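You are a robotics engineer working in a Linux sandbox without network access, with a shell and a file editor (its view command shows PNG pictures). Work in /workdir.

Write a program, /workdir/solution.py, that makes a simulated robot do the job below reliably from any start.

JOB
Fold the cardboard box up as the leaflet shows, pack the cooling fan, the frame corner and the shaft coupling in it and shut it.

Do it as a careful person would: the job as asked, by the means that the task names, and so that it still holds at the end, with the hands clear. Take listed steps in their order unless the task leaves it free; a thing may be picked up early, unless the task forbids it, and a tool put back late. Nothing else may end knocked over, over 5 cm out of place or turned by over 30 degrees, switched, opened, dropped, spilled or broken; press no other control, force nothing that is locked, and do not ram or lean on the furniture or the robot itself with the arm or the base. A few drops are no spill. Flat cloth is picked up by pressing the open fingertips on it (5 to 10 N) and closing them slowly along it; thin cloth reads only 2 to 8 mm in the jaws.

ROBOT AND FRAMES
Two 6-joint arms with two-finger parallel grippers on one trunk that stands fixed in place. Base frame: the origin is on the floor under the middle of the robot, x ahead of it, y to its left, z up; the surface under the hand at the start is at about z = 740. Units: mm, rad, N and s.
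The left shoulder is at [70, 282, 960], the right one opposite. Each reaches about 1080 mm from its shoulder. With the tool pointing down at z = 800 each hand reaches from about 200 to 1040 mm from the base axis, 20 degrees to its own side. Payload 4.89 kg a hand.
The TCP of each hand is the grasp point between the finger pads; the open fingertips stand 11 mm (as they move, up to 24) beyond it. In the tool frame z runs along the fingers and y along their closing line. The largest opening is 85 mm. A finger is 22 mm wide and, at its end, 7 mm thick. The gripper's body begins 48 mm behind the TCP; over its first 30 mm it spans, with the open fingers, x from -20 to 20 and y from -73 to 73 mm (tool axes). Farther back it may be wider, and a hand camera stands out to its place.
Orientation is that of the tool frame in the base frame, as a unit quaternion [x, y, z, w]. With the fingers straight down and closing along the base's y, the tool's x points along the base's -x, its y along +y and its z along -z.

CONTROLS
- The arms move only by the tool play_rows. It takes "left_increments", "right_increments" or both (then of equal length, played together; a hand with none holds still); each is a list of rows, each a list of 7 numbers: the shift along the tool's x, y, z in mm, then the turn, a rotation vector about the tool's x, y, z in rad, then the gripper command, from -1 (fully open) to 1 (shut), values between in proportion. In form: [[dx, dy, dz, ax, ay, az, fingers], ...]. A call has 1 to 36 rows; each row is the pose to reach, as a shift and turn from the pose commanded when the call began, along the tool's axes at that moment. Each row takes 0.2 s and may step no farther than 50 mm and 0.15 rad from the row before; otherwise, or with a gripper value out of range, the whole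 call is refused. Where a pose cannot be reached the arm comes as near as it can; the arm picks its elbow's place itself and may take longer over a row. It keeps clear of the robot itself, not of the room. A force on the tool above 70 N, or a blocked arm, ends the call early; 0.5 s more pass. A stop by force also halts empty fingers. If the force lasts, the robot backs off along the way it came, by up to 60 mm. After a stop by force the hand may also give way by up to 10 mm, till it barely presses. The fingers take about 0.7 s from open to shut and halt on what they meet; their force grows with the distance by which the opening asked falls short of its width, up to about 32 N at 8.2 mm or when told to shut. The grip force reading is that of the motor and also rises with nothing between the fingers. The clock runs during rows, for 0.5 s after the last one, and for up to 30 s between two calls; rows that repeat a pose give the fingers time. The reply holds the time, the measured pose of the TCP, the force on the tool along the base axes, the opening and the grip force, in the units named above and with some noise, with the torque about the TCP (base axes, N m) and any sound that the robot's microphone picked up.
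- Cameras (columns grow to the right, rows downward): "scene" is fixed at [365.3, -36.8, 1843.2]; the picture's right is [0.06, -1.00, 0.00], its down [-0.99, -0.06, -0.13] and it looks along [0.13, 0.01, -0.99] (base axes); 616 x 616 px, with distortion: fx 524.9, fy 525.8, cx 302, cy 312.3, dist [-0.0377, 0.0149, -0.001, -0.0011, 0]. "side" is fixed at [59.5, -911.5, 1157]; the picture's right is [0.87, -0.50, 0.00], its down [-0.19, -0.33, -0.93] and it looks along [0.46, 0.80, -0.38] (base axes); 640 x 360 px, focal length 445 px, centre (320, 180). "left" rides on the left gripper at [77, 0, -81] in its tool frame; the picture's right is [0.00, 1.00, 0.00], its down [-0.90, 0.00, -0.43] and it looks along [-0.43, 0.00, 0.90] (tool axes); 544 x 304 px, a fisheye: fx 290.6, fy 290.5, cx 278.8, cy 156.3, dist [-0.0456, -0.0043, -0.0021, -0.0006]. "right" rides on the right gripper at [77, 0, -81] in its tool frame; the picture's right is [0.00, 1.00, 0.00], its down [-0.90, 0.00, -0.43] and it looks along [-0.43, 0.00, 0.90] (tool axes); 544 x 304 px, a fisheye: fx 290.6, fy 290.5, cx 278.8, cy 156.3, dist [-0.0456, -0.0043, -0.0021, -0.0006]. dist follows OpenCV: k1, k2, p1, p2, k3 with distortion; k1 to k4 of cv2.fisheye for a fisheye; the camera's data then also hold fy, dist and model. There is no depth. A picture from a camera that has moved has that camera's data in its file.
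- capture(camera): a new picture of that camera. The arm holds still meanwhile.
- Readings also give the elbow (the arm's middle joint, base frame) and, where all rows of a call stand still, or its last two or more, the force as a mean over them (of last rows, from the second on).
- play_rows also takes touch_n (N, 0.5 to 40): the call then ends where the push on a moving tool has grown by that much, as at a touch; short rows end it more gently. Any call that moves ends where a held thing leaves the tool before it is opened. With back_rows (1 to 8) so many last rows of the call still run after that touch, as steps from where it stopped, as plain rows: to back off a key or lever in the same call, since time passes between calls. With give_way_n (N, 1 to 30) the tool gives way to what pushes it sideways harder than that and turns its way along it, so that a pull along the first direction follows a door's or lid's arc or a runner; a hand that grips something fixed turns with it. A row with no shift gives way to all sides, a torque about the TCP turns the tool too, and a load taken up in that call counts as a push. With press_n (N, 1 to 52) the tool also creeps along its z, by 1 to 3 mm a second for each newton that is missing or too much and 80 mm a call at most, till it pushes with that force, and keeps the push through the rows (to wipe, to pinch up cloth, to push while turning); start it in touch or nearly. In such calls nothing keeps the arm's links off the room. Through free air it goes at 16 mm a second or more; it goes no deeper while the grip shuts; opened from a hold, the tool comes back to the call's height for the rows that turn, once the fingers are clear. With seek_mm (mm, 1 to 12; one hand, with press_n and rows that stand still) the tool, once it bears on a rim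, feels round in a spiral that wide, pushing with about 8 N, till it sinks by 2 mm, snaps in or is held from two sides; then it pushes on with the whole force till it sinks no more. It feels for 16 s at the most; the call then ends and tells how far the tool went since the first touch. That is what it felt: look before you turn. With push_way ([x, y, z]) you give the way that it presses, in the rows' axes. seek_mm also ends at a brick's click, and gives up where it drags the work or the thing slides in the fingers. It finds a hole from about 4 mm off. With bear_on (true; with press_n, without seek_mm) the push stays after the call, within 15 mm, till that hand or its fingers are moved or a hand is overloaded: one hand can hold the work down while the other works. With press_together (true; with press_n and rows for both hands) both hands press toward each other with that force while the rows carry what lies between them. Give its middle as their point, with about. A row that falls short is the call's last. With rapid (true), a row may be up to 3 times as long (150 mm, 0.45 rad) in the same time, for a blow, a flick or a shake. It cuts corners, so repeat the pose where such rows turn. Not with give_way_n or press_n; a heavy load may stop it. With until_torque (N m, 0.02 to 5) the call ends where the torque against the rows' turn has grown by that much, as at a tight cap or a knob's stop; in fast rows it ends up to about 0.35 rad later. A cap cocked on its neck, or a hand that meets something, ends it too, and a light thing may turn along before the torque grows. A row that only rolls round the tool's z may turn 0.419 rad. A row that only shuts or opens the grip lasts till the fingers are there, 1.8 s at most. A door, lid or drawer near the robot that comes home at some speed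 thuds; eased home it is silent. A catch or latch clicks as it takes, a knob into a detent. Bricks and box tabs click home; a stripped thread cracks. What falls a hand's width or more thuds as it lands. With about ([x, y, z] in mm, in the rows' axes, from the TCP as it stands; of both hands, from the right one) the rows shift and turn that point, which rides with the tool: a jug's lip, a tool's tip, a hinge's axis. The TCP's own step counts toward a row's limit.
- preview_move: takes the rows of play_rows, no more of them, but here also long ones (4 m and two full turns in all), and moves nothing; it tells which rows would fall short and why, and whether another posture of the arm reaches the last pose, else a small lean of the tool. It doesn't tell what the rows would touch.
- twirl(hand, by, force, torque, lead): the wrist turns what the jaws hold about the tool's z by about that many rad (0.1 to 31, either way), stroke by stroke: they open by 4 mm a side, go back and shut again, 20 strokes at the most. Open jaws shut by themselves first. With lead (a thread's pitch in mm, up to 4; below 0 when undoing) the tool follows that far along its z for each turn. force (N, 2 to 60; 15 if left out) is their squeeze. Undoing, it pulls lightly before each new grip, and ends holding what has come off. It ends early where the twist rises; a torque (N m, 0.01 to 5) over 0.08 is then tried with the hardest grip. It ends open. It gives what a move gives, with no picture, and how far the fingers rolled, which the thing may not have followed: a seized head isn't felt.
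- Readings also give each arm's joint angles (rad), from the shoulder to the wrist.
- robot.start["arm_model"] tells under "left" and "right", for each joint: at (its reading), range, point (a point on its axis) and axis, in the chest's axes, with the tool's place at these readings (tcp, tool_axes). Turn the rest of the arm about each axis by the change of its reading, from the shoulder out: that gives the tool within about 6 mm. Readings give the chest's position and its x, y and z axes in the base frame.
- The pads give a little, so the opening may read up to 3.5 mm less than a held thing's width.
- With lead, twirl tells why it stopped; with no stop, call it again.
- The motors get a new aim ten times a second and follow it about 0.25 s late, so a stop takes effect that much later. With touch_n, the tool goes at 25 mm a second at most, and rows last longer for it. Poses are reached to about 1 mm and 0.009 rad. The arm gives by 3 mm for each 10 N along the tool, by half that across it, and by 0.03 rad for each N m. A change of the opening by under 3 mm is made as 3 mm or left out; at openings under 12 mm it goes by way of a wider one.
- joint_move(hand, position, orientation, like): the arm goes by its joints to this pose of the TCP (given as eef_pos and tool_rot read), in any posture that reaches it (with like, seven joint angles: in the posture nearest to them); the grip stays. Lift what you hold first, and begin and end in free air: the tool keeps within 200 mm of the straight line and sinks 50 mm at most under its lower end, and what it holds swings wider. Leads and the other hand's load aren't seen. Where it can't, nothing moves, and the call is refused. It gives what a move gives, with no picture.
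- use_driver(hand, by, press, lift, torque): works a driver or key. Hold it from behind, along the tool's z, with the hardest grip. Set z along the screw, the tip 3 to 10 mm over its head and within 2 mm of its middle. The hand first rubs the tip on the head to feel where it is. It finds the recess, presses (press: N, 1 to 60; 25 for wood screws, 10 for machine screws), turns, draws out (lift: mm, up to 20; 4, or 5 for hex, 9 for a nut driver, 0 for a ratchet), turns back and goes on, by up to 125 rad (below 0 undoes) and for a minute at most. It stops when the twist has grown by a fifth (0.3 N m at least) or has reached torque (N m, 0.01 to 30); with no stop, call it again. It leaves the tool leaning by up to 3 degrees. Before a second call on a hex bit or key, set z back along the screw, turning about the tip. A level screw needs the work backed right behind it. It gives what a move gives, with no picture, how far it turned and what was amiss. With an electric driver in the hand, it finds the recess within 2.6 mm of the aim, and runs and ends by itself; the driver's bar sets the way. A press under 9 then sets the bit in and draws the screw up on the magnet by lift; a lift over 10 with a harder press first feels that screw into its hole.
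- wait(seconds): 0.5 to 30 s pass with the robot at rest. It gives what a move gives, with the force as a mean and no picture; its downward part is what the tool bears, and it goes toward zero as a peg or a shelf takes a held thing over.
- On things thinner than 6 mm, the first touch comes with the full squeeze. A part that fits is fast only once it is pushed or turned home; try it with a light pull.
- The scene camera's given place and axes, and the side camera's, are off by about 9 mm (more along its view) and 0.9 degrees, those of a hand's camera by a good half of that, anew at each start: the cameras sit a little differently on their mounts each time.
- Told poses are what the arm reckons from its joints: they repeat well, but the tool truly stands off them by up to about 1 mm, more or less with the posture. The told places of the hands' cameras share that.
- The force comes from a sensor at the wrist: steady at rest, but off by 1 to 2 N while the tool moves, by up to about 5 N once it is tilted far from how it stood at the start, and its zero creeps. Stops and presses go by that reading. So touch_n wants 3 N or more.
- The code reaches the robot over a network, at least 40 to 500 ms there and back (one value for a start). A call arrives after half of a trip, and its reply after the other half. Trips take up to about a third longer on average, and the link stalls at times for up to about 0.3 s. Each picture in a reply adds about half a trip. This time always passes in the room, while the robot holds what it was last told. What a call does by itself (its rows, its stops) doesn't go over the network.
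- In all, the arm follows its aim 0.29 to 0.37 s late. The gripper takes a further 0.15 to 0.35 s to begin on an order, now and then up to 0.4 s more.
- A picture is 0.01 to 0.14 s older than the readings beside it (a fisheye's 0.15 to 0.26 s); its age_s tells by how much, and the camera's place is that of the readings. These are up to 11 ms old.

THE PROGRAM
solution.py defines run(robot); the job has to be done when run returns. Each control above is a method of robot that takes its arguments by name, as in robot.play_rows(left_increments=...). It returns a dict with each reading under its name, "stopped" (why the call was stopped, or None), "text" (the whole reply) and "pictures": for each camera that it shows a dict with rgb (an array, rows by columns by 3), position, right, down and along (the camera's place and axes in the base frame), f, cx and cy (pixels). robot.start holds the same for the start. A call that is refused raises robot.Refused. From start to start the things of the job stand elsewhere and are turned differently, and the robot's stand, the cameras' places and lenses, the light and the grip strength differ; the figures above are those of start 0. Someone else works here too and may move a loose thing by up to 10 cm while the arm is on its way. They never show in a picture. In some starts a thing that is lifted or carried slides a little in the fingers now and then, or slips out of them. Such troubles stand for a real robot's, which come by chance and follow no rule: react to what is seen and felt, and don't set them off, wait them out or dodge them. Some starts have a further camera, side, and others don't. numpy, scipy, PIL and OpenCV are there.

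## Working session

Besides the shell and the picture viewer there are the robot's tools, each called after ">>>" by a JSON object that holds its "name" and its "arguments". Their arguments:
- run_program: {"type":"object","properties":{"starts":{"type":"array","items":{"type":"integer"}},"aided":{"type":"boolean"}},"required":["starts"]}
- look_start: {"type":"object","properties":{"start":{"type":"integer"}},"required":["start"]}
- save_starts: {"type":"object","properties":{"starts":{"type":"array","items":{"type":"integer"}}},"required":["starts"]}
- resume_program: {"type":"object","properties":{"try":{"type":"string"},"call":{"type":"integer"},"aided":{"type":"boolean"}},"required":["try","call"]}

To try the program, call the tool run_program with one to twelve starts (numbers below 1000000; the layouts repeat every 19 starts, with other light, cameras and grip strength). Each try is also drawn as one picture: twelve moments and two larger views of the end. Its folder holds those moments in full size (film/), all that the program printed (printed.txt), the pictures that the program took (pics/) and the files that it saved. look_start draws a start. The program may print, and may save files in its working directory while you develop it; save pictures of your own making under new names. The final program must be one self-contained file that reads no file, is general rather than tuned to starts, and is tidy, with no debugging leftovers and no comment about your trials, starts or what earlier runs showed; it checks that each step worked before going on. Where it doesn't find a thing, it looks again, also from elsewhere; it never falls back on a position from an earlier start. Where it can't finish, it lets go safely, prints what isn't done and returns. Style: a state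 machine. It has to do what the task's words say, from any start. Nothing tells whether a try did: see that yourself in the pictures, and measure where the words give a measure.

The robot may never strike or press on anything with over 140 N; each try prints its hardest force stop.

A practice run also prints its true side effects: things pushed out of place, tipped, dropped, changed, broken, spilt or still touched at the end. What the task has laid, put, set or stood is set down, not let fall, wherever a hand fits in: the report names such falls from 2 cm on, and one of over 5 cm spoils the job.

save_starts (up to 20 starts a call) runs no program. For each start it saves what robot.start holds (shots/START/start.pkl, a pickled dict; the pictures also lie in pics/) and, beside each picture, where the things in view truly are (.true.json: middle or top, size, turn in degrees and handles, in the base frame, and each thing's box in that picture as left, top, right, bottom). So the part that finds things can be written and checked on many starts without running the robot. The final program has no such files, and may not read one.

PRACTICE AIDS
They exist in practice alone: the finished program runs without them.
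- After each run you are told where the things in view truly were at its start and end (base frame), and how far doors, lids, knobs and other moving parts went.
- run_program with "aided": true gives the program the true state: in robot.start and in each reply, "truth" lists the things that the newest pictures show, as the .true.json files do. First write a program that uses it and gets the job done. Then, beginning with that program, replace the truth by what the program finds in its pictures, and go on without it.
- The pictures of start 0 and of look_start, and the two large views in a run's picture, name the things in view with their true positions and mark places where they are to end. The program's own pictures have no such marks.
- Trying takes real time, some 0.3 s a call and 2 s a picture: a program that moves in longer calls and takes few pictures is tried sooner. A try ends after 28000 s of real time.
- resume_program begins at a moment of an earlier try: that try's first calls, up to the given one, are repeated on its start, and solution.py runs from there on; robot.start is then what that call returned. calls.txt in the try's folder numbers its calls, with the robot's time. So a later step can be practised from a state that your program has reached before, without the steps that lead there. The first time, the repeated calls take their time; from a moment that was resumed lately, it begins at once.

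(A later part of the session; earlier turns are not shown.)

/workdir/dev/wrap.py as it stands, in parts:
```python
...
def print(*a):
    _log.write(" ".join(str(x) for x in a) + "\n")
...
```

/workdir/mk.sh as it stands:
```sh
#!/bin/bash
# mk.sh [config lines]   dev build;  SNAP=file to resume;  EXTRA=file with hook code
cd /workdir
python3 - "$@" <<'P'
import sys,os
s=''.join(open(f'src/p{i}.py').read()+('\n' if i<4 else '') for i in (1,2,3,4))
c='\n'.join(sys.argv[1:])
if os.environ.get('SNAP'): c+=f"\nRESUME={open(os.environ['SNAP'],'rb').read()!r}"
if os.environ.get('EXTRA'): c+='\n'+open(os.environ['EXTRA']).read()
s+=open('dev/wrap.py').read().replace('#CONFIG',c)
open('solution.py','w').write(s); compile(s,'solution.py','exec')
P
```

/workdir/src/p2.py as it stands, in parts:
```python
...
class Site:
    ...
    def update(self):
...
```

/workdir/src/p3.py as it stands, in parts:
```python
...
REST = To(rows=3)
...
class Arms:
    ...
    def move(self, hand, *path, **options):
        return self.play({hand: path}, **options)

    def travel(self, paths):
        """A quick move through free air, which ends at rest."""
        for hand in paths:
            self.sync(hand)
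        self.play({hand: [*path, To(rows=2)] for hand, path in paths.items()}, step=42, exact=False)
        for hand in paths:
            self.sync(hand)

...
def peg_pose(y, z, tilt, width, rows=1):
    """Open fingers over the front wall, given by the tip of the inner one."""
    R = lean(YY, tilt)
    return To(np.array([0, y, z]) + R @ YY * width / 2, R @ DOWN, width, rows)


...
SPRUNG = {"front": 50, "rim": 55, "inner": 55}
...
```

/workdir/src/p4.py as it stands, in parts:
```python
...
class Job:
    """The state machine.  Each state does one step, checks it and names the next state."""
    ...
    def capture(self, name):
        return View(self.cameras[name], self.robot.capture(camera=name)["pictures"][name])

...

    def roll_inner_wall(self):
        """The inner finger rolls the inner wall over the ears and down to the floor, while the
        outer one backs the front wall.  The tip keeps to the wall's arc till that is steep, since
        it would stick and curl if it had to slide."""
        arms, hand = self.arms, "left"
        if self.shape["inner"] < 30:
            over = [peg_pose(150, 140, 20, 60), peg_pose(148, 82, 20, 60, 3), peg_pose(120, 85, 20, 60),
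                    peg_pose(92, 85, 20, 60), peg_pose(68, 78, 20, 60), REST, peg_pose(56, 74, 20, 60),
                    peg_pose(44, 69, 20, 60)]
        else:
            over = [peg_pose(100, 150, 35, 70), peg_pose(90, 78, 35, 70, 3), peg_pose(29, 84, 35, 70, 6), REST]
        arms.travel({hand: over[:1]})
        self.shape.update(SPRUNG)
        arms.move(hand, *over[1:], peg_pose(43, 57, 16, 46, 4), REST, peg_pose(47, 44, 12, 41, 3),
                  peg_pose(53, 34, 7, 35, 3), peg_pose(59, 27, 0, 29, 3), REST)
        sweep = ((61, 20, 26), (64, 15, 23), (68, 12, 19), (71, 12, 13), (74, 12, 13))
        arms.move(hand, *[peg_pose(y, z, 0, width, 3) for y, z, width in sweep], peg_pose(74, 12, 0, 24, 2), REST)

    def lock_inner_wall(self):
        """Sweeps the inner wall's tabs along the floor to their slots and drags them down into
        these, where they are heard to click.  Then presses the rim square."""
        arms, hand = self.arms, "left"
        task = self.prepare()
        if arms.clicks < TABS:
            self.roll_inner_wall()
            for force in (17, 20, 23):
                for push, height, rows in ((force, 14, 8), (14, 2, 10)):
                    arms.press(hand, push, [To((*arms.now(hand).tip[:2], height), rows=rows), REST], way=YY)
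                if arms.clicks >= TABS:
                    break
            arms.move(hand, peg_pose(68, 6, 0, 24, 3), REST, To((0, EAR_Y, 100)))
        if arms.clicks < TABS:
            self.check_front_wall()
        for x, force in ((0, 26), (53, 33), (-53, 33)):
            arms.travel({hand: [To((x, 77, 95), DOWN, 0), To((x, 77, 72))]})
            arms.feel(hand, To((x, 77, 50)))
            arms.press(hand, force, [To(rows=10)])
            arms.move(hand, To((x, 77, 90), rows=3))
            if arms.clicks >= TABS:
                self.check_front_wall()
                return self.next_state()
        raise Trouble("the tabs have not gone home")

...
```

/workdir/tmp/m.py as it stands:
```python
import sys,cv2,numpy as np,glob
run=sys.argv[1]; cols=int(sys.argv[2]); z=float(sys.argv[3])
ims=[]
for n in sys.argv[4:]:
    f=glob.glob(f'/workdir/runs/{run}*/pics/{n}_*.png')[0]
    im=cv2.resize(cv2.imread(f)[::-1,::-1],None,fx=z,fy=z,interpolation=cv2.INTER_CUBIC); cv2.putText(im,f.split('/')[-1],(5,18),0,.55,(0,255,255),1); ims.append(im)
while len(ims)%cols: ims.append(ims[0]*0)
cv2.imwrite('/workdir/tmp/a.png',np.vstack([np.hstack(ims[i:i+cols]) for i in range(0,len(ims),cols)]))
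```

```bash
cd /workdir; for s in 2 5 14 15 17 18 1 4 13; do echo "## $s"; awk '/^== INNER_WALL/{f=1;n=0} f&&n++<8' runs/048_start$s/log.txt | cut -c1-170 | head -8; done; cat runs/051_start13/calls.txt | tail -19 | head -6 | cut -c1-300
```

```text
## 2
== INNER_WALL #115 300s pics 21 
    #117 303s L [ -0.7 178.8 129.6] F[ 1.1 -1.8  3.1] w60    
    #118 309s L [-0.3 67.7 13.6] F[ 0.8 -2.7  4.4] w35  F.side=91 F.front ear=91 inner=55 front=90 rim=98 N.front ear=91 N.side=91  
    #119 316s L [-0.6 80.8 13.3] F[  0.6 -16.    0.4] w27  inner=99 rim=73  
    #120 319s L [-0.4 83.2 13.3] F[  3.1 -15.2  -1.6] w27  inner=104 rim=70  
    #121 322s L [ 0.3 83.2  8.4] F[ -0.2 -13.   10.3] w27    
    #122 325s L [-0.1 87.8  8. ] F[  2.9 -18.3  -2.7] w28  inner=109  
    #123 329s L [ 0.2 87.4  6.8] F[  0.6 -12.1   8.1] w26  inner=100 rim=80  
## 5
== INNER_WALL #115 339s pics 21 
    #117 343s L [  0.1 178.  130.4] F[ 1.  -0.2  0.5] w60    
    #118 350s L [ 0.6 68.2 13. ] F[ 0.5 -2.   3. ] w34  F.side=90 F.front ear=90 front=90 rim=98 inner=53 N.front ear=90 N.side=90  
    #119 357s L [-0.1 81.2 11. ] F[  1.1 -13.8  -1.7] w26  rim=74 inner=97  
    #120 360s L [-0.6 88.5 12.7] F[  1.5 -10.9  -4.8] w25  rim=71 inner=109  
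    #121 364s L [-0.1 88.8  8.1] F[  1.3 -13.1   6. ] w26  rim=80 inner=100  
    #122 367s L [-0.6 90.1  8.1] F[  2.6 -18.   -5.7] w26 heard: click, click   
    #123 371s L [-0.5 90.1  8. ] F[ -1.5 -13.2   6.4] w26    
## 14
== INNER_WALL #115 288s pics 21 
    #117 291s L [ -0.4 178.4 129.2] F[-0.2  0.5 -1.5] w60    
    #118 298s L [ 1.  67.3 14. ] F[-0.6 -1.9  2.6] w34  F.side=90 front=90 N.side=90 F.front ear=91 rim=98 inner=54 N.front ear=92  
    #119 303s L [ 0.5 80.  14.1] F[  0.6 -12.4   0. ] w26  F.front ear=90 rim=74 inner=97 N.front ear=90  
    #120 306s L [ 0.5 82.2 14. ] F[ -0.3 -15.7   0.3] w27  rim=72 inner=100  
    #121 310s L [ 1.  81.9  5.8] F[  0.5 -13.8  10.3] w27    
    #122 313s L [-0.  88.9  6. ] F[  1.3 -17.9 -10.2] w27  inner=108  
    #123 316s L [ 0.  88.9  6. ] F[ -2.  -14.5   0.1] w27    
## 15
== INNER_WALL #115 315s pics 21 
    #117 318s L [  0.3 177.5 130.2] F[ 1.1 -0.3 -0.4] w60    
    #118 325s L [ 0.6 68.2 12.7] F[ 0.4 -2.5  3.3] w34  F.side=90 F.front ear=90 inner=54 front=90 rim=98 N.front ear=91 N.side=90  
    #119 328s L [-0.4 72.2 12.3] F[ 2.7 -3.  -0.6] w22 stopped in row 7 (left hand): the held thing left the tool inner=78 front=89 rim=87 N.front ear=90  
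    #120 332s L [-0.1 82.1 12.6] F[  1.2 -12.5   1.6] w25  inner=102 rim=72  
    #121 335s L [-0.1 85.2 12.4] F[  1.  -13.3  -2.4] w25  inner=107 rim=70  
    #122 339s L [ 0.9 86.   7. ] F[ -0.4 -13.6   9.5] w25  inner=108  
    #123 342s L [-0.1 89.1  6.7] F[  1.6 -18.6  -7.3] w26    
## 17
== INNER_WALL #126 326s pics 25 
    #128 329s L [ -0.4 176.9 130.4] F[-0.8  0.6  1.3] w60    
    #129 336s L [ 0.6 68.6 11.9] F[-0.5 -2.8  1.1] w35  front=90 rim=98 F.side=91 N.side=91 inner=54 F.front ear=90 N.front ear=90  
    #130 343s L [ 0.4 81.5 12.4] F[  1.4 -14.9   0.1] w27  rim=75 inner=96  
    #131 346s L [ 0.1 85.7 12.6] F[  1.4 -12.3  -3.8] w26  rim=70 inner=106  
    #132 350s L [ 1.  87.6  8.1] F[ -1.7 -13.6   8.9] w27  inner=108  
    #133 352s L [ 0.4 90.5  7.8] F[  1.8 -18.7  -3.4] w28  rim=71  
    #134 356s L [ 0.4 90.2  7.4] F[  0.3 -13.6   4.7] w27  rim=75 inner=105  
## 18
== INNER_WALL #127 318s pics 25 
    #129 321s L [ -0.3 178.6 129.4] F[-0.9  1.   2.3] w60    
    #130 328s L [-0.2 67.8 12.7] F[ 0.4 -2.1  4.6] w35  F.side=90 F.front ear=91 inner=55 rim=98 front=90 N.front ear=91 N.side=90  
    #131 334s L [-0.2 81.1 12. ] F[  0.7 -14.8  -0.8] w26  inner=101 rim=72  
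    #132 337s L [-0.4 86.9 12.4] F[  0.5 -12.4  -5. ] w25  inner=109 rim=71  
    #133 340s L [ 0.2 87.1  8. ] F[ -1.  -13.8   9.2] w26 heard: click, click inner=100 rim=80  
    #134 343s L [-0.3 82.9 95.4] F[ 0.1 -0.5 -0.2] w24  inner=98  
    #135 345s L [-0.  76.8 71.8] F[-0.   0.1  1.8] w0    
## 1
== INNER_WALL #115 297s pics 21 
    #117 300s L [ -0.4 178.9 130. ] F[ 1.4 -1.1  0.2] w60    
    #118 307s L [ 1.1 66.1 19.8] F[-2.2 -4.8 15.9] w42  F.side=90 F.front ear=90 front=90 rim=98 inner=61 N.front ear=90 N.side=91  
    #119 310s L [ 0.9 67.9 23.9] F[-0.1 -1.1  3.9] w38 stopped in row 10 (left hand): the held thing left the tool inner=63  
    #120 313s L [ 1.1 76.  24.3] F[ 0.2 -3.7  2.1] w25 stopped in row 11 (left hand): the held thing left the tool rim=96 inner=65  
    #121 314s L [ 1.3 78.2 24.2] F[  1.4 -19.5  20.4] w28    
    #122 317s L [ 1.7 76.9 18.7] F[ -0.7 -18.8  28.9] w29    
    #123 320s L [ 1.6 71.3  1.6] F[  0.7 -15.6  28.6] w28  rim=94 inner=67  
## 4
== INNER_WALL #115 304s pics 21 
    #117 307s L [ -0.4 178.3 129.6] F[-1.8 -0.5  0.8] w60    
    #118 314s L [ 0.6 66.6 19.9] F[-2.9 -2.6 15.4] w43  F.side=90 F.front ear=90 front=90 rim=98 inner=60 N.side=90 N.front ear=90  
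    #119 332s L [ 0.6 69.4 24.6] F[-0.9 -1.2  5.3] w38 stopped in row 14 (left hand): the held thing left the tool inner=64  
    #120 334s L [ 0.8 74.1 32. ] F[-4.7  1.2 12.7] w25 stopped in row 5 (left hand): the held thing left the tool   
    #121 336s L [ 1.8 78.4 21.5] F[ -0.5 -16.5  25. ] w29  rim=96  
    #122 339s L [ 1.9 77.5 17.1] F[ -0.4 -18.5  29.1] w30    
    #123 342s L [ 1.7 72.9  2.3] F[ -2.6 -15.8  31.7] w29  rim=94 inner=67  
## 13
== INNER_WALL #115 306s pics 21 
    #117 308s L [ -0.2 177.8 129.6] F[-0.3  0.1 -1.4] w60    
    #118 315s L [ 0.1 65.8 20. ] F[-2.2 -6.9 13.4] w43  F.side=91 N.side=91 front=90 rim=98 inner=61 N.front ear=90 F.front ear=90  
    #119 332s L [ 0.3 67.5 22.6] F[-0.7 -0.9  2.2] w41 stopped in row 10 (left hand): the held thing left the tool inner=64  
    #120 334s L [ 0.4 68.1 23.8] F[-1.1 -3.3  4.9] w40 stopped in row 4 (left hand): the held thing left the tool   
    #121 336s L [ 0.1 69.3 27. ] F[ -0.4 -10.1  11. ] w36 stopped in row 4 (left hand): the held thing left the tool   
    #122 338s L [ 0.5 73.7 27.1] F[ -2.5 -15.9  14.3] w43 stopped in row 4 (left hand): the held thing left the tool   
    #123 339s L [ 0.5 81.5 24. ] F[ -0.2 -25.1  19.1] w63    
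116 306.2 s preview_move
117 308.3 s play_rows
118 315.1 s play_rows
119 320.7 s play_rows
120 323.7 s play_rows
121 327.2 s play_rows
```

```bash
cd /workdir; cat > dev/x8.py <<'E'
def _roll(self):
    arms, hand = self.arms, "left"
    over = [peg_pose(150, 140, 20, 60), peg_pose(148, 82, 20, 60, 3), peg_pose(120, 85, 20, 60),
            peg_pose(92, 85, 20, 60), peg_pose(68, 78, 20, 60), REST, peg_pose(52, 78, 22, 62), peg_pose(36, 74, 24, 62)]
    arms.travel({hand: over[:1]})
    arms.move(hand, *over[1:], REST); self.capture("left")
    for to in (peg_pose(32, 60, 22, 59, 3), peg_pose(34, 46, 18, 55, 3), peg_pose(39, 33, 13, 48, 3), peg_pose(45, 23, 8, 41, 3), peg_pose(52, 15, 3, 34, 3), peg_pose(57, 12, 0, 29, 3)):
        arms.move(hand, to, REST); self.capture("left"); print(arms.reading["left_grip_force"], arms.reading["left_wrist_torque"])
    sweep = ((62, 12, 24), (67, 12, 19), (71, 12, 13), (74, 12, 13))
    arms.move(hand, *[peg_pose(y, z, 0, width, 3) for y, z, width in sweep], peg_pose(74, 12, 0, 24, 2), REST)
    raise KeyboardInterrupt
Job.roll_inner_wall = _roll
_run = Job.run
def _r(self):
    try: _run(self)
    except KeyboardInterrupt: pass
Job.run = _r
E
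EXTRA=dev/x8.py SNAP=runs/049_start13/snap_13_INNER_WALL.b64 ./mk.sh "VERBOSE=2" "STOP='BACK_WALL'"
```

```text
(no output)
```

>>> {"name": "resume_program", "arguments": {"try": "049_start13", "call": 115, "aided": true}}

```text
start 13: the program ran to its end; ended at 332 s after 18 calls; force stops 0; side effects: spares is still touched; spares inner is still touched; picture: runs/052_start13/film.png
truly, at the start (base frame, mm): cardboard box middle [512.0, -220.0, 741.0], turned -165.0 degrees; cooling fan middle [727.0, 127.0, 758.0], turned -74.0 degrees; cardboard box inside top [512.0, -222.0, 743.0], turned -165.0 degrees; frame corner middle [643.0, 112.0, 762.0], turned -88.0 degrees; shaft coupling middle [559.0, 97.0, 763.0], turned -80.0 degrees; cardboard box back wall middle [541.0, -326.0, 741.0], turned to -0.0 degrees (shut 90.0, open 0.0); cardboard box lid middle [568.0, -426.0, 741.0], turned to 0.0 degrees (shut 90.0, open 0.0); cardboard box left back ear middle [660.0, -291.0, 741.0], turned to 0.0 degrees (shut 90.0, open 0.0); cardboard box left lid wing middle [678.0, -400.0, 741.0], turned to 0.0 degrees (shut 90.0, open 0.0); cardboard box right back ear middle [421.0, -357.0, 741.0], turned to 0.0 degrees (shut 90.0, open 0.0); cardboard box left side middle [632.0, -188.0, 741.0], turned to 0.0 degrees (shut 90.0, open 0.0); cardboard box right lid wing middle [460.0, -459.0, 741.0], turned to 0.0 degrees (shut 90.0, open 0.0); cardboard box right side middle [392.0, -253.0, 741.0], turned to 0.0 degrees (shut 90.0, open 0.0); spares board middle [643.0, 112.0, 744.0], turned -80.0 degrees; cardboard box lid flap middle [594.0, -522.0, 741.0], turned to 0.0 degrees (shut 90.0, open 0.0); cardboard box front wall middle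 [483.0, -115.0, 741.0], turned to -0.0 degrees (shut 90.0, open 0.0)
truly, at the end (base frame, mm): cardboard box middle [532.0, -232.0, 741.0], turned -179.0 degrees; cooling fan middle [727.0, 127.0, 758.0], turned -74.0 degrees; cardboard box inside top [532.0, -234.0, 743.0], turned -179.0 degrees; frame corner middle [643.0, 112.0, 762.0], turned -88.0 degrees; shaft coupling middle [559.0, 97.0, 763.0], turned -80.0 degrees; cardboard box front wall middle [531.0, -150.0, 769.0], turned to 89.0 degrees (shut 90.0, open 0.0); cardboard box inner wall middle [531.0, -161.0, 772.0], turned to 93.7 degrees (shut 90.0, open 0.0); cardboard box wall top middle [531.0, -153.0, 797.0], turned to 76.3 degrees (shut 90.0, open 0.0); cardboard box back wall middle [533.0, -341.0, 742.0], turned to 0.3 degrees (shut 90.0, open 0.0); cardboard box right front ear middle [464.0, -154.0, 769.0], turned to 89.6 degrees (shut 90.0, open 0.0); cardboard box right back ear middle [466.0, -314.0, 769.0], turned to 85.0 degrees (shut 90.0, open 0.0); cardboard box left back ear middle [600.0, -312.0, 769.0], turned to 84.7 degrees (shut 90.0, open 0.0); cardboard box right side middle [436.0, -233.0, 769.0], turned to 90.5 degrees (shut 90.0, open 0.0); cardboard box left side middle [628.0, -231.0, 769.0], turned to 90.5 degrees (shut 90.0, open 0.0); cardboard box lid middle [534.0, -445.0, 742.0], turned to -0.3 degrees (shut 90.0, open 0.0); cardboard box right lid wing middle [421.0, -450.0, 742.0], turned to 0.1 degrees (shut 90.0, open 0.0)
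truly, parts that move: cardboard box back wall turns from 90 (shut) to 0 (open) degrees: -0 at the start, -0 to 0.3 on the way, 0.3 at the end; cardboard box lid turns from 90 (shut) to 0 (open) degrees: 0 at the start, -0.3 to 0 on the way, -0.3 at the end; cardboard box left back ear turns from 90 (shut) to 0 (open) degrees: 0 at the start, 0 to 84.7 on the way, 84.7 at the end; cardboard box left lid wing turns from 90 (shut) to 0 (open) degrees: 0 at the start, 0 to 0 on the way, 0 at the end; cardboard box right back ear turns from 90 (shut) to 0 (open) degrees: 0 at the start, 0 to 85.1 on the way, 85 at the end; cardboard box left side turns from 90 (shut) to 0 (open) degrees: 0 at the start, 0 to 90.5 on the way, 90.5 at the end; cardboard box right lid wing turns from 90 (shut) to 0 (open) degrees: 0 at the start, 0 to 0.1 on the way, 0.1 at the end; cardboard box right side turns from 90 (shut) to 0 (open) degrees: 0 at the start, 0 to 90.5 on the way, 90.5 at the end
```

```bash
cd /workdir; cat runs/052_start13/log.txt | cut -c1-220; python3 tmp/m.py 052 3 1 $(ls runs/052_start13/pics/*.png | tail -7 | head -6| xargs -n1 basename | cut -c1-3)
```

```text
== INNER_WALL #0 306s pics 0 N.back ear=85 F.back ear=85 N.side=87 F.side=88 N.front ear=85 F.front ear=85 front=45 inner=7 rim=25
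    #2 308s L [  0.2 177.3 129.9] F[-0.1  0.2 -1. ] w60    
    #3 312s L [ 0.6 64.6 62.9] F[1.2 1.9 1. ] w64  N.front ear=93 F.front ear=92 front=90 inner=15 rim=52  
    #5 314s L [ 0.4 59.7 50.4] F[1.1 1.3 2.1] w61  F.front ear=94 inner=18 rim=69  
1.0 [-0.11, 0.01, -0.01]
    #7 317s L [ 0.4 59.4 38.9] F[0.  1.3 3. ] w57  N.side=89 N.front ear=94 rim=87  
0.8 [-0.14, 0.03, -0.02]
    #9 319s L [ 0.6 61.8 30.3] F[0.  0.4 4.5] w50  N.side=90 F.side=90 N.front ear=93 inner=23 rim=98  
2.0 [-0.17, -0.05, -0.01]
    #11 321s L [ 0.1 64.6 22.3] F[ 0.4 -1.   3.6] w42  F.front ear=92 inner=37  
1.2 [-0.14, -0.01, -0.01]
    #13 323s L [ 0.1 67.7 15.2] F[ 0.7 -1.6  2.7] w34  N.front ear=90 inner=51  
1.4 [-0.12, 0.0, -0.02]
    #15 326s L [ 0.1 70.8 13.1] F[-1.6 -2.1  2.2] w30  inner=59  
0.9 [-0.11, -0.05, -0.06]
    #17 328s L [ 0.1 71.  13.1] F[ 2.4 -2.4 -0.9] w24 stopped in row 4 (left hand): the held thing left the tool F.front ear=90 front=89 inner=66 rim=95  
    #18 332s L [ 0.2 80.8 13.8] F[  1.4 -13.7   0.5] w28  inner=94 rim=76  
== end #18 332s pics 7 {}
```

View /workdir/tmp/a.png

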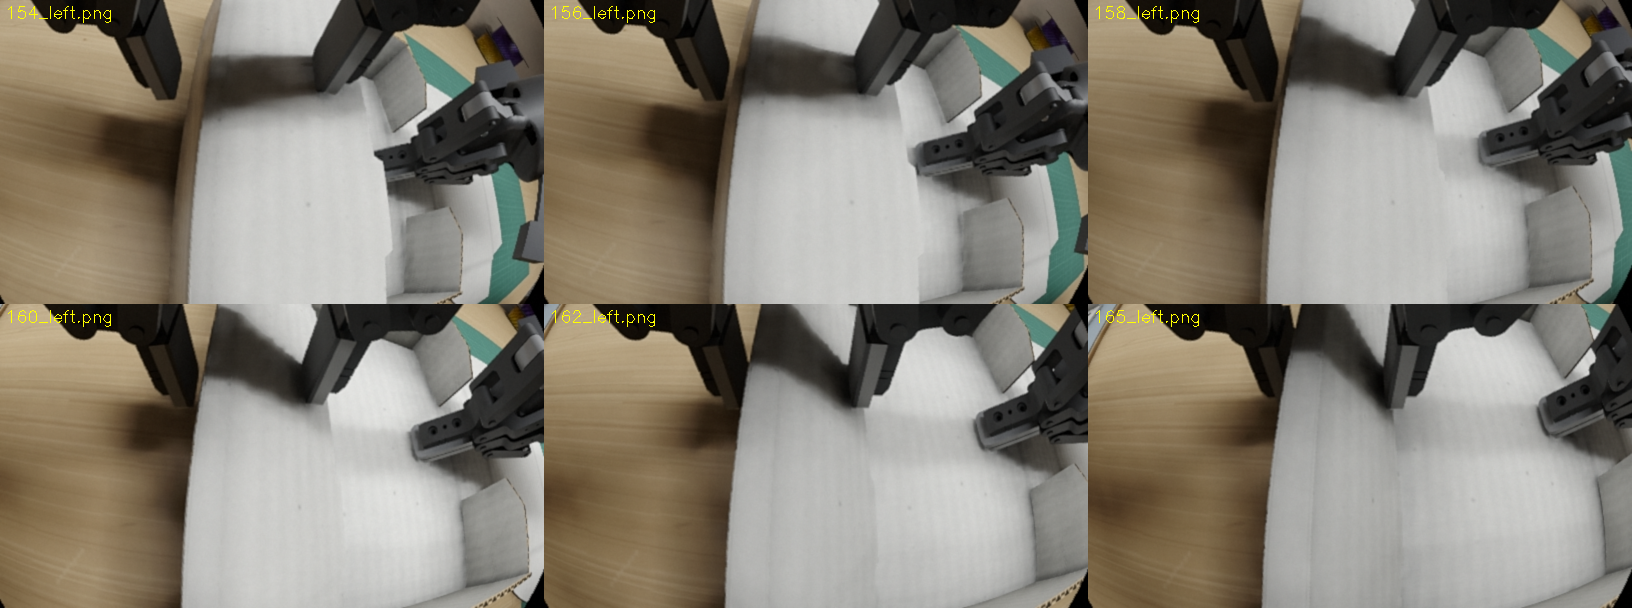

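```bash
cd /workdir; python3 - <<'P'
s=open('src/p4.py').read()
a=s.index('    def roll_inner_wall'); b=s.index('    def lock_inner_wall')
new='''    def roll_inner_wall(self):
        """The inner finger rolls the inner wall over the ears and down to the floor, while the outer
        one backs the front wall.  The tip follows the arc of the wall's edge: sliding would curl it."""
        arms, hand = self.arms, "left"
        if self.shape["inner"] < 30:
            over = [peg_pose(150, 140, 20, 60), peg_pose(148, 82, 20, 60, 3), peg_pose(120, 85, 20, 60),
                    peg_pose(92, 85, 20, 60), peg_pose(68, 78, 20, 60), REST, peg_pose(52, 78, 22, 62),
                    peg_pose(37, 74, 24, 62), REST]
        else:
            over = [peg_pose(100, 150, 35, 70), peg_pose(90, 78, 35, 70, 3), peg_pose(29, 84, 35, 70, 6), REST]
        arms.travel({hand: over[:1]})
        self.shape.update(SPRUNG)
        arc = ((33, 60, 22, 58), (35, 46, 18, 54), (40, 33, 13, 47), (46, 23, 8, 40), (52, 15, 3, 34))
        arms.move(hand, *over[1:], *[peg_pose(*place, 4) for place in arc], REST)
        sweep = ((57, 29), (62, 24), (67, 19), (71, 13), (74, 13))
        arms.move(hand, *[peg_pose(y, 12, 0, width, 3) for y, width in sweep], peg_pose(74, 12, 0, 24, 2), REST)

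'''
open('src/p4.py','w').write(s[:a]+new+s[b:])
P
./mk.sh "VERBOSE=2"
```

```text
(no output)
```

>>> {"name": "run_program", "arguments": {"starts": [8,12,16,20,23,32,26,41,57,63], "aided": true}}

```text
start 8: the program ran to its end; ended at 675 s after 286 calls; force stops 0; side effects: none; picture: runs/053_start8/film.png
truly, at the start (base frame, mm): cardboard box middle [431.0, -305.0, 741.0], turned -145.0 degrees; cooling fan middle [339.0, 105.0, 758.0], turned 86.0 degrees; cardboard box inside top [432.0, -306.0, 743.0], turned -145.0 degrees; frame corner middle [422.0, 89.0, 762.0], turned 72.0 degrees; shaft coupling middle [506.0, 74.0, 763.0], turned 80.0 degrees; cardboard box left lid wing middle [647.0, -418.0, 741.0], turned to 0.0 degrees (shut 90.0, open 0.0); cardboard box lid middle [552.0, -480.0, 741.0], turned to 0.0 degrees (shut 90.0, open 0.0); cardboard box lid flap middle [609.0, -562.0, 741.0], turned to 0.0 degrees (shut 90.0, open 0.0); cardboard box left back ear middle [594.0, -323.0, 741.0], turned to 0.0 degrees (shut 90.0, open 0.0); cardboard box back wall middle [493.0, -395.0, 741.0], turned to -0.0 degrees (shut 90.0, open 0.0); cardboard box leaflet middle [797.0, -274.0, 873.0], turned -92.0 degrees; cardboard box right lid wing middle [461.0, -547.0, 741.0], turned to 0.0 degrees (shut 90.0, open 0.0); spares board middle [422.0, 89.0, 744.0], turned 80.0 degrees; cardboard box right back ear middle [390.0, -464.0, 741.0], turned to 0.0 degrees (shut 90.0, open 0.0); cardboard box left side middle [533.0, -234.0, 741.0], turned to 0.0 degrees (shut 90.0, open 0.0); cardboard box left front ear middle [471.0, -146.0, 741.0], turned to -0.0 degrees (shut 90.0, open 0.0)
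truly, at the end (base frame, mm): cardboard box middle [499.0, -269.0, 741.0], turned -171.0 degrees; cooling fan middle [551.0, -263.0, 753.0], turned 98.0 degrees; cardboard box inside top [499.0, -271.0, 743.0], turned -171.0 degrees; frame corner middle [498.0, -254.0, 757.0], turned 98.0 degrees; shaft coupling middle [447.0, -281.0, 758.0], turned 88.0 degrees; cardboard box wall top middle [486.0, -192.0, 797.0], turned to 90.0 degrees (shut 90.0, open 0.0); cardboard box lid middle [500.0, -276.0, 798.0], turned to 91.4 degrees (shut 90.0, open 0.0); cardboard box lid flap middle [488.0, -200.0, 776.0], turned to 88.3 degrees (shut 90.0, open 0.0); cardboard box right front ear middle [420.0, -203.0, 769.0], turned to 89.6 degrees (shut 90.0, open 0.0); cardboard box inner wall middle [487.0, -195.0, 769.0], turned to 89.3 degrees (shut 90.0, open 0.0); cardboard box front wall middle [486.0, -188.0, 769.0], turned to 89.5 degrees (shut 90.0, open 0.0); cardboard box right lid wing middle [410.0, -287.0, 777.0], turned to 92.1 degrees (shut 90.0, open 0.0); cardboard box right side middle [404.0, -285.0, 769.0], turned to 89.3 degrees (shut 90.0, open 0.0); cardboard box left front ear middle [553.0, -181.0, 769.0], turned to 89.6 degrees (shut 90.0, open 0.0); cardboard box left lid wing middle [590.0, -258.0, 777.0], turned to 92.8 degrees (shut 90.0, open 0.0); cardboard box left side middle [595.0, -253.0, 769.0], turned to 89.8 degrees (shut 90.0, open 0.0)
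truly, parts that move: cardboard box left lid wing turns from 90 (shut) to 0 (open) degrees: 0 at the start, 0 to 93.9 on the way, 92.8 at the end; cardboard box lid turns from 90 (shut) to 0 (open) degrees: 0 at the start, -1.2 to 91.4 on the way, 91.4 at the end; cardboard box lid flap turns from 90 (shut) to 0 (open) degrees: 0 at the start, 0 to 105.5 on the way, 88.3 at the end; cardboard box left back ear turns from 90 (shut) to 0 (open) degrees: 0 at the start, -55.8 to 156.9 on the way, 89.5 at the end; cardboard box back wall turns from 90 (shut) to 0 (open) degrees: -0 at the start, -0.3 to 90.5 on the way, 87.6 at the end; cardboard box right lid wing turns from 90 (shut) to 0 (open) degrees: 0 at the start, 0 to 93.4 on the way, 92.1 at the end; cardboard box right back ear turns from 90 (shut) to 0 (open) degrees: 0 at the start, -48.9 to 156.3 on the way, 89.4 at the end; cardboard box left side turns from 90 (shut) to 0 (open) degrees: 0 at the start, 0 to 152.1 on the way, 89.8 at the end

start 12: the program ran to its end; ended at 665 s after 284 calls; force stops 0; side effects: none; picture: runs/053_start12/film.png
truly, at the start (base frame, mm): cardboard box middle [397.0, -55.0, 741.0], turned 179.0 degrees; cooling fan middle [353.0, 381.0, 758.0], turned 21.0 degrees; cardboard box inside top [397.0, -57.0, 743.0], turned 179.0 degrees; frame corner middle [375.0, 299.0, 762.0], turned 7.0 degrees; shaft coupling middle [397.0, 216.0, 763.0], turned 15.0 degrees; cardboard box leaflet middle [778.0, -12.0, 873.0], turned -96.0 degrees; cardboard box left side middle [522.0, -58.0, 741.0], turned to 0.0 degrees (shut 90.0, open 0.0); cardboard box left front ear middle [524.0, 50.0, 741.0], turned to -0.0 degrees (shut 90.0, open 0.0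); cardboard box left back ear middle [519.0, -166.0, 741.0], turned to 0.0 degrees (shut 90.0, open 0.0); cardboard box front wall middle [400.0, 54.0, 741.0], turned to -0.0 degrees (shut 90.0, open 0.0); cardboard box wall top middle [400.0, 85.0, 741.0], turned to -0.0 degrees (shut 90.0, open 0.0); cardboard box inner wall middle [401.0, 115.0, 741.0], turned to 0.0 degrees (shut 90.0, open 0.0); cardboard box back wall middle [395.0, -165.0, 741.0], turned to -0.0 degrees (shut 90.0, open 0.0); spares board middle [375.0, 299.0, 744.0], turned 15.0 degrees; cardboard box left lid wing middle [506.0, -274.0, 741.0], turned to 0.0 degrees (shut 90.0, open 0.0); cardboard box lid middle [393.0, -268.0, 741.0], turned to 0.0 degrees (shut 90.0, open 0.0)
truly, at the end (base frame, mm): cardboard box middle [525.0, -27.0, 741.0], turned 169.0 degrees; cardboard box inside top [525.0, -28.0, 743.0], turned 169.0 degrees; shaft coupling middle [473.0, -20.0, 758.0], turned 4.0 degrees; cardboard box wall top middle [540.0, 50.0, 796.0], turned to 91.6 degrees (shut 90.0, open 0.0); cardboard box lid middle [524.0, -34.0, 798.0], turned to 91.4 degrees (shut 90.0, open 0.0); cardboard box lid flap middle [539.0, 42.0, 776.0], turned to 88.3 degrees (shut 90.0, open 0.0); cardboard box right front ear middle [474.0, 63.0, 769.0], turned to 89.6 degrees (shut 90.0, open 0.0); cardboard box front wall middle [541.0, 54.0, 769.0], turned to 89.5 degrees (shut 90.0, open 0.0); cardboard box inner wall middle [540.0, 47.0, 769.0], turned to 87.7 degrees (shut 90.0, open 0.0); cardboard box right lid wing middle [435.0, -13.0, 777.0], turned to 92.2 degrees (shut 90.0, open 0.0); cardboard box right side middle [430.0, -8.0, 769.0], turned to 89.6 degrees (shut 90.0, open 0.0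); cardboard box left front ear middle [606.0, 37.0, 769.0], turned to 89.6 degrees (shut 90.0, open 0.0); cardboard box left lid wing middle [614.0, -48.0, 777.0], turned to 92.7 degrees (shut 90.0, open 0.0); cardboard box left side middle [620.0, -45.0, 769.0], turned to 90.0 degrees (shut 90.0, open 0.0); cardboard box right back ear middle [444.0, -91.0, 769.0], turned to 89.5 degrees (shut 90.0, open 0.0); cardboard box back wall middle [509.0, -108.0, 769.0], turned to 87.6 degrees (shut 90.0, open 0.0)
truly, parts that move: cardboard box left side turns from 90 (shut) to 0 (open) degrees: 0 at the start, 0 to 153.7 on the way, 90 at the end; cardboard box left front ear turns from 90 (shut) to 0 (open) degrees: -0 at the start, -60.1 to 156.9 on the way, 89.6 at the end; cardboard box left back ear turns from 90 (shut) to 0 (open) degrees: 0 at the start, -60.1 to 157.6 on the way, 89.5 at the end; cardboard box front wall turns from 90 (shut) to 0 (open) degrees: -0 at the start, -0 to 90.5 on the way, 89.5 at the end; cardboard box wall top turns from 90 (shut) to 0 (open) degrees: -0 at the start, -0 to 97.7 on the way, 91.6 at the end; cardboard box inner wall turns from 90 (shut) to 0 (open) degrees: 0 at the start, 0 to 109.5 on the way, 87.7 at the end; cardboard box back wall turns from 90 (shut) to 0 (open) degrees: -0 at the start, -0 to 90.5 on the way, 87.6 at the end; cardboard box left lid wing turns from 90 (shut) to 0 (open) degrees: 0 at the start, 0 to 93.7 on the way, 92.7 at the end

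start 16: the program ran to its end; ended at 623 s after 287 calls; force stops 0; side effects: none; picture: runs/053_start16/film.png
truly, at the start (base frame, mm): cardboard box middle [405.0, -161.0, 741.0], turned 164.0 degrees; cooling fan middle [355.0, 280.0, 758.0], turned -19.0 degrees; cardboard box inside top [404.0, -163.0, 743.0], turned 164.0 degrees; frame corner middle [319.0, 203.0, 762.0], turned -33.0 degrees; shaft coupling middle [284.0, 126.0, 763.0], turned -25.0 degrees; cardboard box leaflet middle [707.0, -95.0, 873.0], turned -83.0 degrees; cardboard box left side middle [524.0, -196.0, 741.0], turned to 0.0 degrees (shut 90.0, open 0.0); cardboard box left front ear middle [554.0, -93.0, 741.0], turned to -0.0 degrees (shut 90.0, open 0.0); cardboard box left back ear middle [494.0, -299.0, 741.0], turned to 0.0 degrees (shut 90.0, open 0.0); trial print middle [930.0, 350.0, 785.0], turned -76.0 degrees; printed cone middle [910.0, 430.0, 775.0], turned -90.0 degrees; cardboard box front wall middle [435.0, -56.0, 741.0], turned to -0.0 degrees (shut 90.0, open 0.0); cardboard box wall top middle [444.0, -27.0, 741.0], turned to -0.0 degrees (shut 90.0, open 0.0); teal filament reel middle [880.0, 595.0, 773.0], turned -70.0 degrees; cardboard box inner wall middle [453.0, 3.0, 741.0], turned to 0.0 degrees (shut 90.0, open 0.0); cardboard box back wall middle [374.0, -266.0, 741.0], turned to -0.0 degrees (shut 90.0, open 0.0)
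truly, at the end (base frame, mm): cardboard box middle [462.0, 42.0, 741.0], turned -180.0 degrees; cooling fan middle [514.0, 40.0, 753.0], turned -1.0 degrees; cardboard box inside top [462.0, 41.0, 743.0], turned -180.0 degrees; frame corner middle [319.0, 203.0, 762.0], turned -33.0 degrees; shaft coupling middle [284.0, 126.0, 763.0], turned -25.0 degrees; cardboard box lid flap middle [463.0, -221.0, 869.0], turned to 54.4 degrees (shut 90.0, open 0.0); cardboard box right lid wing middle [372.0, -146.0, 828.0], turned to 93.4 degrees (shut 90.0, open 0.0); cardboard box lid middle [462.0, -153.0, 808.0], turned to -1.0 degrees (shut 90.0, open 0.0); cardboard box wall top middle [461.0, 121.0, 797.0], turned to 85.2 degrees (shut 90.0, open 0.0); cardboard box left lid wing middle [553.0, -145.0, 828.0], turned to 93.7 degrees (shut 90.0, open 0.0); cardboard box right front ear middle [394.0, 121.0, 769.0], turned to 89.6 degrees (shut 90.0, open 0.0); cardboard box inner wall middle [461.0, 117.0, 770.0], turned to 94.0 degrees (shut 90.0, open 0.0); cardboard box front wall middle [461.0, 124.0, 769.0], turned to 89.5 degrees (shut 90.0, open 0.0); cardboard box left front ear middle [529.0, 121.0, 769.0], turned to 89.6 degrees (shut 90.0, open 0.0); cardboard box right side middle [365.0, 42.0, 769.0], turned to 89.4 degrees (shut 90.0, open 0.0); cardboard box left side middle [558.0, 43.0, 769.0], turned to 89.6 degrees (shut 90.0, open 0.0)
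truly, parts that move: cardboard box left side turns from 90 (shut) to 0 (open) degrees: 0 at the start, 0 to 152.3 on the way, 89.6 at the end; cardboard box left front ear turns from 90 (shut) to 0 (open) degrees: -0 at the start, -56.5 to 157.5 on the way, 89.6 at the end; cardboard box left back ear turns from 90 (shut) to 0 (open) degrees: 0 at the start, -56.5 to 155.9 on the way, 84.7 at the end; cardboard box front wall turns from 90 (shut) to 0 (open) degrees: -0 at the start, -0 to 90.5 on the way, 89.5 at the end; cardboard box wall top turns from 90 (shut) to 0 (open) degrees: -0 at the start, -0 to 98 on the way, 85.2 at the end; cardboard box inner wall turns from 90 (shut) to 0 (open) degrees: 0 at the start, 0 to 107.7 on the way, 94 at the end; cardboard box back wall turns from 90 (shut) to 0 (open) degrees: -0 at the start, -0.4 to 84.6 on the way, 31 at the end; cardboard box left lid wing turns from 90 (shut) to 0 (open) degrees: 0 at the start, 0 to 93.9 on the way, 93.7 at the end

start 20: the program ran to its end; ended at 727 s after 291 calls; force stops 0; side effects: none; picture: runs/053_start20/film.png
truly, at the start (base frame, mm): cardboard box middle [445.0, -116.0, 741.0], turned -160.0 degrees; cooling fan middle [613.0, 142.0, 758.0], turned -131.0 degrees; cardboard box inside top [446.0, -117.0, 743.0], turned -160.0 degrees; frame corner middle [554.0, 204.0, 762.0], turned -145.0 degrees; shaft coupling middle [496.0, 266.0, 763.0], turned -137.0 degrees; cardboard box left back ear middle [599.0, -174.0, 741.0], turned to 0.0 degrees (shut 90.0, open 0.0); cardboard box left side middle [562.0, -73.0, 741.0], turned to 0.0 degrees (shut 90.0, open 0.0); cardboard box back wall middle [483.0, -218.0, 741.0], turned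 to -0.0 degrees (shut 90.0, open 0.0); cardboard box left lid wing middle [626.0, -280.0, 741.0], turned to 0.0 degrees (shut 90.0, open 0.0); cardboard box lid middle [518.0, -316.0, 741.0], turned to 0.0 degrees (shut 90.0, open 0.0); cardboard box left front ear middle [525.0, 28.0, 741.0], turned to -0.0 degrees (shut 90.0, open 0.0); cardboard box leaflet middle [807.0, -177.0, 873.0], turned -74.0 degrees; cardboard box front wall middle [408.0, -13.0, 741.0], turned to -0.0 degrees (shut 90.0, open 0.0); cardboard box right back ear middle [366.0, -259.0, 741.0], turned to 0.0 degrees (shut 90.0, open 0.0); spares board middle [554.0, 204.0, 744.0], turned -137.0 degrees; cardboard box right side middle [329.0, -158.0, 741.0], turned to 0.0 degrees (shut 90.0, open 0.0)
truly, at the end (base frame, mm): cardboard box middle [570.0, -228.0, 741.0], turned 180.0 degrees; cooling fan middle [619.0, -233.0, 753.0], turned -90.0 degrees; cardboard box inside top [570.0, -230.0, 743.0], turned 180.0 degrees; frame corner middle [562.0, -245.0, 757.0], turned -92.0 degrees; shaft coupling middle [519.0, -232.0, 758.0], turned -136.0 degrees; cardboard box wall top middle [570.0, -150.0, 796.0], turned to 90.7 degrees (shut 90.0, open 0.0); cardboard box lid middle [570.0, -236.0, 798.0], turned to 91.5 degrees (shut 90.0, open 0.0); cardboard box lid flap middle [570.0, -158.0, 776.0], turned to 88.2 degrees (shut 90.0, open 0.0); cardboard box right front ear middle [502.0, -150.0, 769.0], turned to 89.6 degrees (shut 90.0, open 0.0); cardboard box front wall middle [570.0, -147.0, 769.0], turned to 89.5 degrees (shut 90.0, open 0.0); cardboard box inner wall middle [570.0, -154.0, 769.0], turned to 88.5 degrees (shut 90.0, open 0.0); cardboard box right lid wing middle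 [479.0, -232.0, 777.0], turned to 92.3 degrees (shut 90.0, open 0.0); cardboard box right side middle [473.0, -228.0, 769.0], turned to 89.6 degrees (shut 90.0, open 0.0); cardboard box left front ear middle [637.0, -150.0, 769.0], turned to 89.6 degrees (shut 90.0, open 0.0); cardboard box left lid wing middle [661.0, -232.0, 777.0], turned to 92.9 degrees (shut 90.0, open 0.0); cardboard box left side middle [666.0, -228.0, 769.0], turned to 89.8 degrees (shut 90.0, open 0.0)
truly, parts that move: cardboard box left back ear turns from 90 (shut) to 0 (open) degrees: 0 at the start, -59.8 to 157.5 on the way, 89.5 at the end; cardboard box left side turns from 90 (shut) to 0 (open) degrees: 0 at the start, 0 to 153.6 on the way, 89.8 at the end; cardboard box back wall turns from 90 (shut) to 0 (open) degrees: -0 at the start, -0 to 90.5 on the way, 87.6 at the end; cardboard box left lid wing turns from 90 (shut) to 0 (open) degrees: 0 at the start, 0 to 93.9 on the way, 92.9 at the end; cardboard box lid turns from 90 (shut) to 0 (open) degrees: 0 at the start, -0.9 to 91.5 on the way, 91.5 at the end; cardboard box left front ear turns from 90 (shut) to 0 (open) degrees: -0 at the start, -59.8 to 156.5 on the way, 89.6 at the end; cardboard box front wall turns from 90 (shut) to 0 (open) degrees: -0 at the start, -0 to 90.5 on the way, 89.5 at the end; cardboard box right back ear turns from 90 (shut) to 0 (open) degrees: 0 at the start, -48.7 to 157.2 on the way, 89.5 at the end

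start 23: the program ran to its end; ended at 673 s after 274 calls; force stops 0; side effects: none; picture: runs/053_start23/film.png
truly, at the start (base frame, mm): cardboard box middle [482.0, -260.0, 741.0], turned 160.0 degrees; cooling fan middle [554.0, 134.0, 758.0], turned 171.0 degrees; cardboard box inside top [482.0, -261.0, 743.0], turned 160.0 degrees; frame corner middle [575.0, 216.0, 762.0], turned 157.0 degrees; shaft coupling middle [597.0, 299.0, 763.0], turned 165.0 degrees; cardboard box left front ear middle [636.0, -202.0, 741.0], turned to -0.0 degrees (shut 90.0, open 0.0); cardboard box front wall middle [521.0, -157.0, 741.0], turned to -0.0 degrees (shut 90.0, open 0.0); cardboard box wall top middle [531.0, -128.0, 741.0], turned to -0.0 degrees (shut 90.0, open 0.0); spares board middle [575.0, 216.0, 744.0], turned 165.0 degrees; cardboard box left side middle [599.0, -303.0, 741.0], turned to -0.0 degrees (shut 90.0, open 0.0); cardboard box inner wall middle [542.0, -100.0, 741.0], turned to 0.0 degrees (shut 90.0, open 0.0); cardboard box right front ear middle [404.0, -116.0, 741.0], turned to -0.0 degrees (shut 90.0, open 0.0); cardboard box left back ear middle [561.0, -404.0, 741.0], turned to 0.0 degrees (shut 90.0, open 0.0); cardboard box back wall middle [444.0, -362.0, 741.0], turned to -0.0 degrees (shut 90.0, open 0.0); cardboard box right side middle [366.0, -216.0, 741.0], turned to -0.0 degrees (shut 90.0, open 0.0); cardboard box leaflet middle [891.0, -212.0, 873.0], turned -101.0 degrees
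truly, at the end (base frame, mm): cardboard box middle [578.0, -247.0, 741.0], turned 179.0 degrees; cooling fan middle [634.0, -250.0, 753.0], turned 89.0 degrees; cardboard box inside top [578.0, -248.0, 743.0], turned 179.0 degrees; frame corner middle [582.0, -231.0, 757.0], turned 88.0 degrees; shaft coupling middle [523.0, -249.0, 758.0], turned 162.0 degrees; cardboard box wall top middle [579.0, -168.0, 797.0], turned to 90.1 degrees (shut 90.0, open 0.0); cardboard box lid middle [578.0, -254.0, 797.0], turned to 92.1 degrees (shut 90.0, open 0.0); cardboard box lid flap middle [579.0, -176.0, 774.0], turned to 87.7 degrees (shut 90.0, open 0.0); cardboard box right front ear middle [512.0, -167.0, 769.0], turned to 89.6 degrees (shut 90.0, open 0.0); cardboard box front wall middle [579.0, -165.0, 769.0], turned to 89.5 degrees (shut 90.0, open 0.0); cardboard box inner wall middle [579.0, -172.0, 769.0], turned to 89.2 degrees (shut 90.0, open 0.0); cardboard box right lid wing middle [487.0, -249.0, 776.0], turned to 92.2 degrees (shut 90.0, open 0.0); cardboard box right side middle [481.0, -245.0, 769.0], turned to 89.6 degrees (shut 90.0, open 0.0); cardboard box left front ear middle [646.0, -169.0, 769.0], turned to 89.6 degrees (shut 90.0, open 0.0); cardboard box left lid wing middle [669.0, -251.0, 776.0], turned to 92.8 degrees (shut 90.0, open 0.0); cardboard box left side middle [674.0, -248.0, 769.0], turned to 90.0 degrees (shut 90.0, open 0.0)
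truly, parts that move: cardboard box left front ear turns from 90 (shut) to 0 (open) degrees: -0 at the start, -59.9 to 157.1 on the way, 89.6 at the end; cardboard box front wall turns from 90 (shut) to 0 (open) degrees: -0 at the start, -0 to 90.5 on the way, 89.5 at the end; cardboard box wall top turns from 90 (shut) to 0 (open) degrees: -0 at the start, -0 to 98.1 on the way, 90.1 at the end; cardboard box left side turns from 90 (shut) to 0 (open) degrees: -0 at the start, -0 to 153.5 on the way, 90 at the end; cardboard box inner wall turns from 90 (shut) to 0 (open) degrees: 0 at the start, 0 to 109.4 on the way, 89.2 at the end; cardboard box right front ear turns from 90 (shut) to 0 (open) degrees: -0 at the start, -52.5 to 157.3 on the way, 89.6 at the end; cardboard box left back ear turns from 90 (shut) to 0 (open) degrees: 0 at the start, -59.8 to 157.3 on the way, 89.5 at the end; cardboard box back wall turns from 90 (shut) to 0 (open) degrees: -0 at the start, -0 to 90.5 on the way, 87.7 at the end

start 32: the program ran to its end; ended at 708 s after 273 calls; force stops 0; side effects: none; picture: runs/053_start32/film.png
truly, at the start (base frame, mm): cardboard box middle [512.0, -221.0, 741.0], turned -165.0 degrees; cooling fan middle [727.0, 126.0, 758.0], turned -74.0 degrees; cardboard box inside top [512.0, -222.0, 743.0], turned -165.0 degrees; frame corner middle [643.0, 111.0, 762.0], turned -88.0 degrees; shaft coupling middle [559.0, 96.0, 763.0], turned -80.0 degrees; cardboard box back wall middle [541.0, -326.0, 741.0], turned to -0.0 degrees (shut 90.0, open 0.0); cardboard box left back ear middle [660.0, -292.0, 741.0], turned to 0.0 degrees (shut 90.0, open 0.0); cardboard box left side middle [632.0, -188.0, 741.0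], turned to 0.0 degrees (shut 90.0, open 0.0); cardboard box lid middle [568.0, -426.0, 741.0], turned to 0.0 degrees (shut 90.0, open 0.0); cardboard box right back ear middle [421.0, -357.0, 741.0], turned to 0.0 degrees (shut 90.0, open 0.0); cardboard box left lid wing middle [678.0, -400.0, 741.0], turned to 0.0 degrees (shut 90.0, open 0.0); cardboard box right side middle [392.0, -253.0, 741.0], turned to 0.0 degrees (shut 90.0, open 0.0); cardboard box front wall middle [483.0, -115.0, 741.0], turned to -0.0 degrees (shut 90.0, open 0.0); cardboard box left front ear middle [603.0, -84.0, 741.0], turned to -0.0 degrees (shut 90.0, open 0.0); cardboard box leaflet middle [853.0, -261.0, 873.0], turned -72.0 degrees; cardboard box wall top middle [475.0, -85.0, 741.0], turned to -0.0 degrees (shut 90.0, open 0.0)
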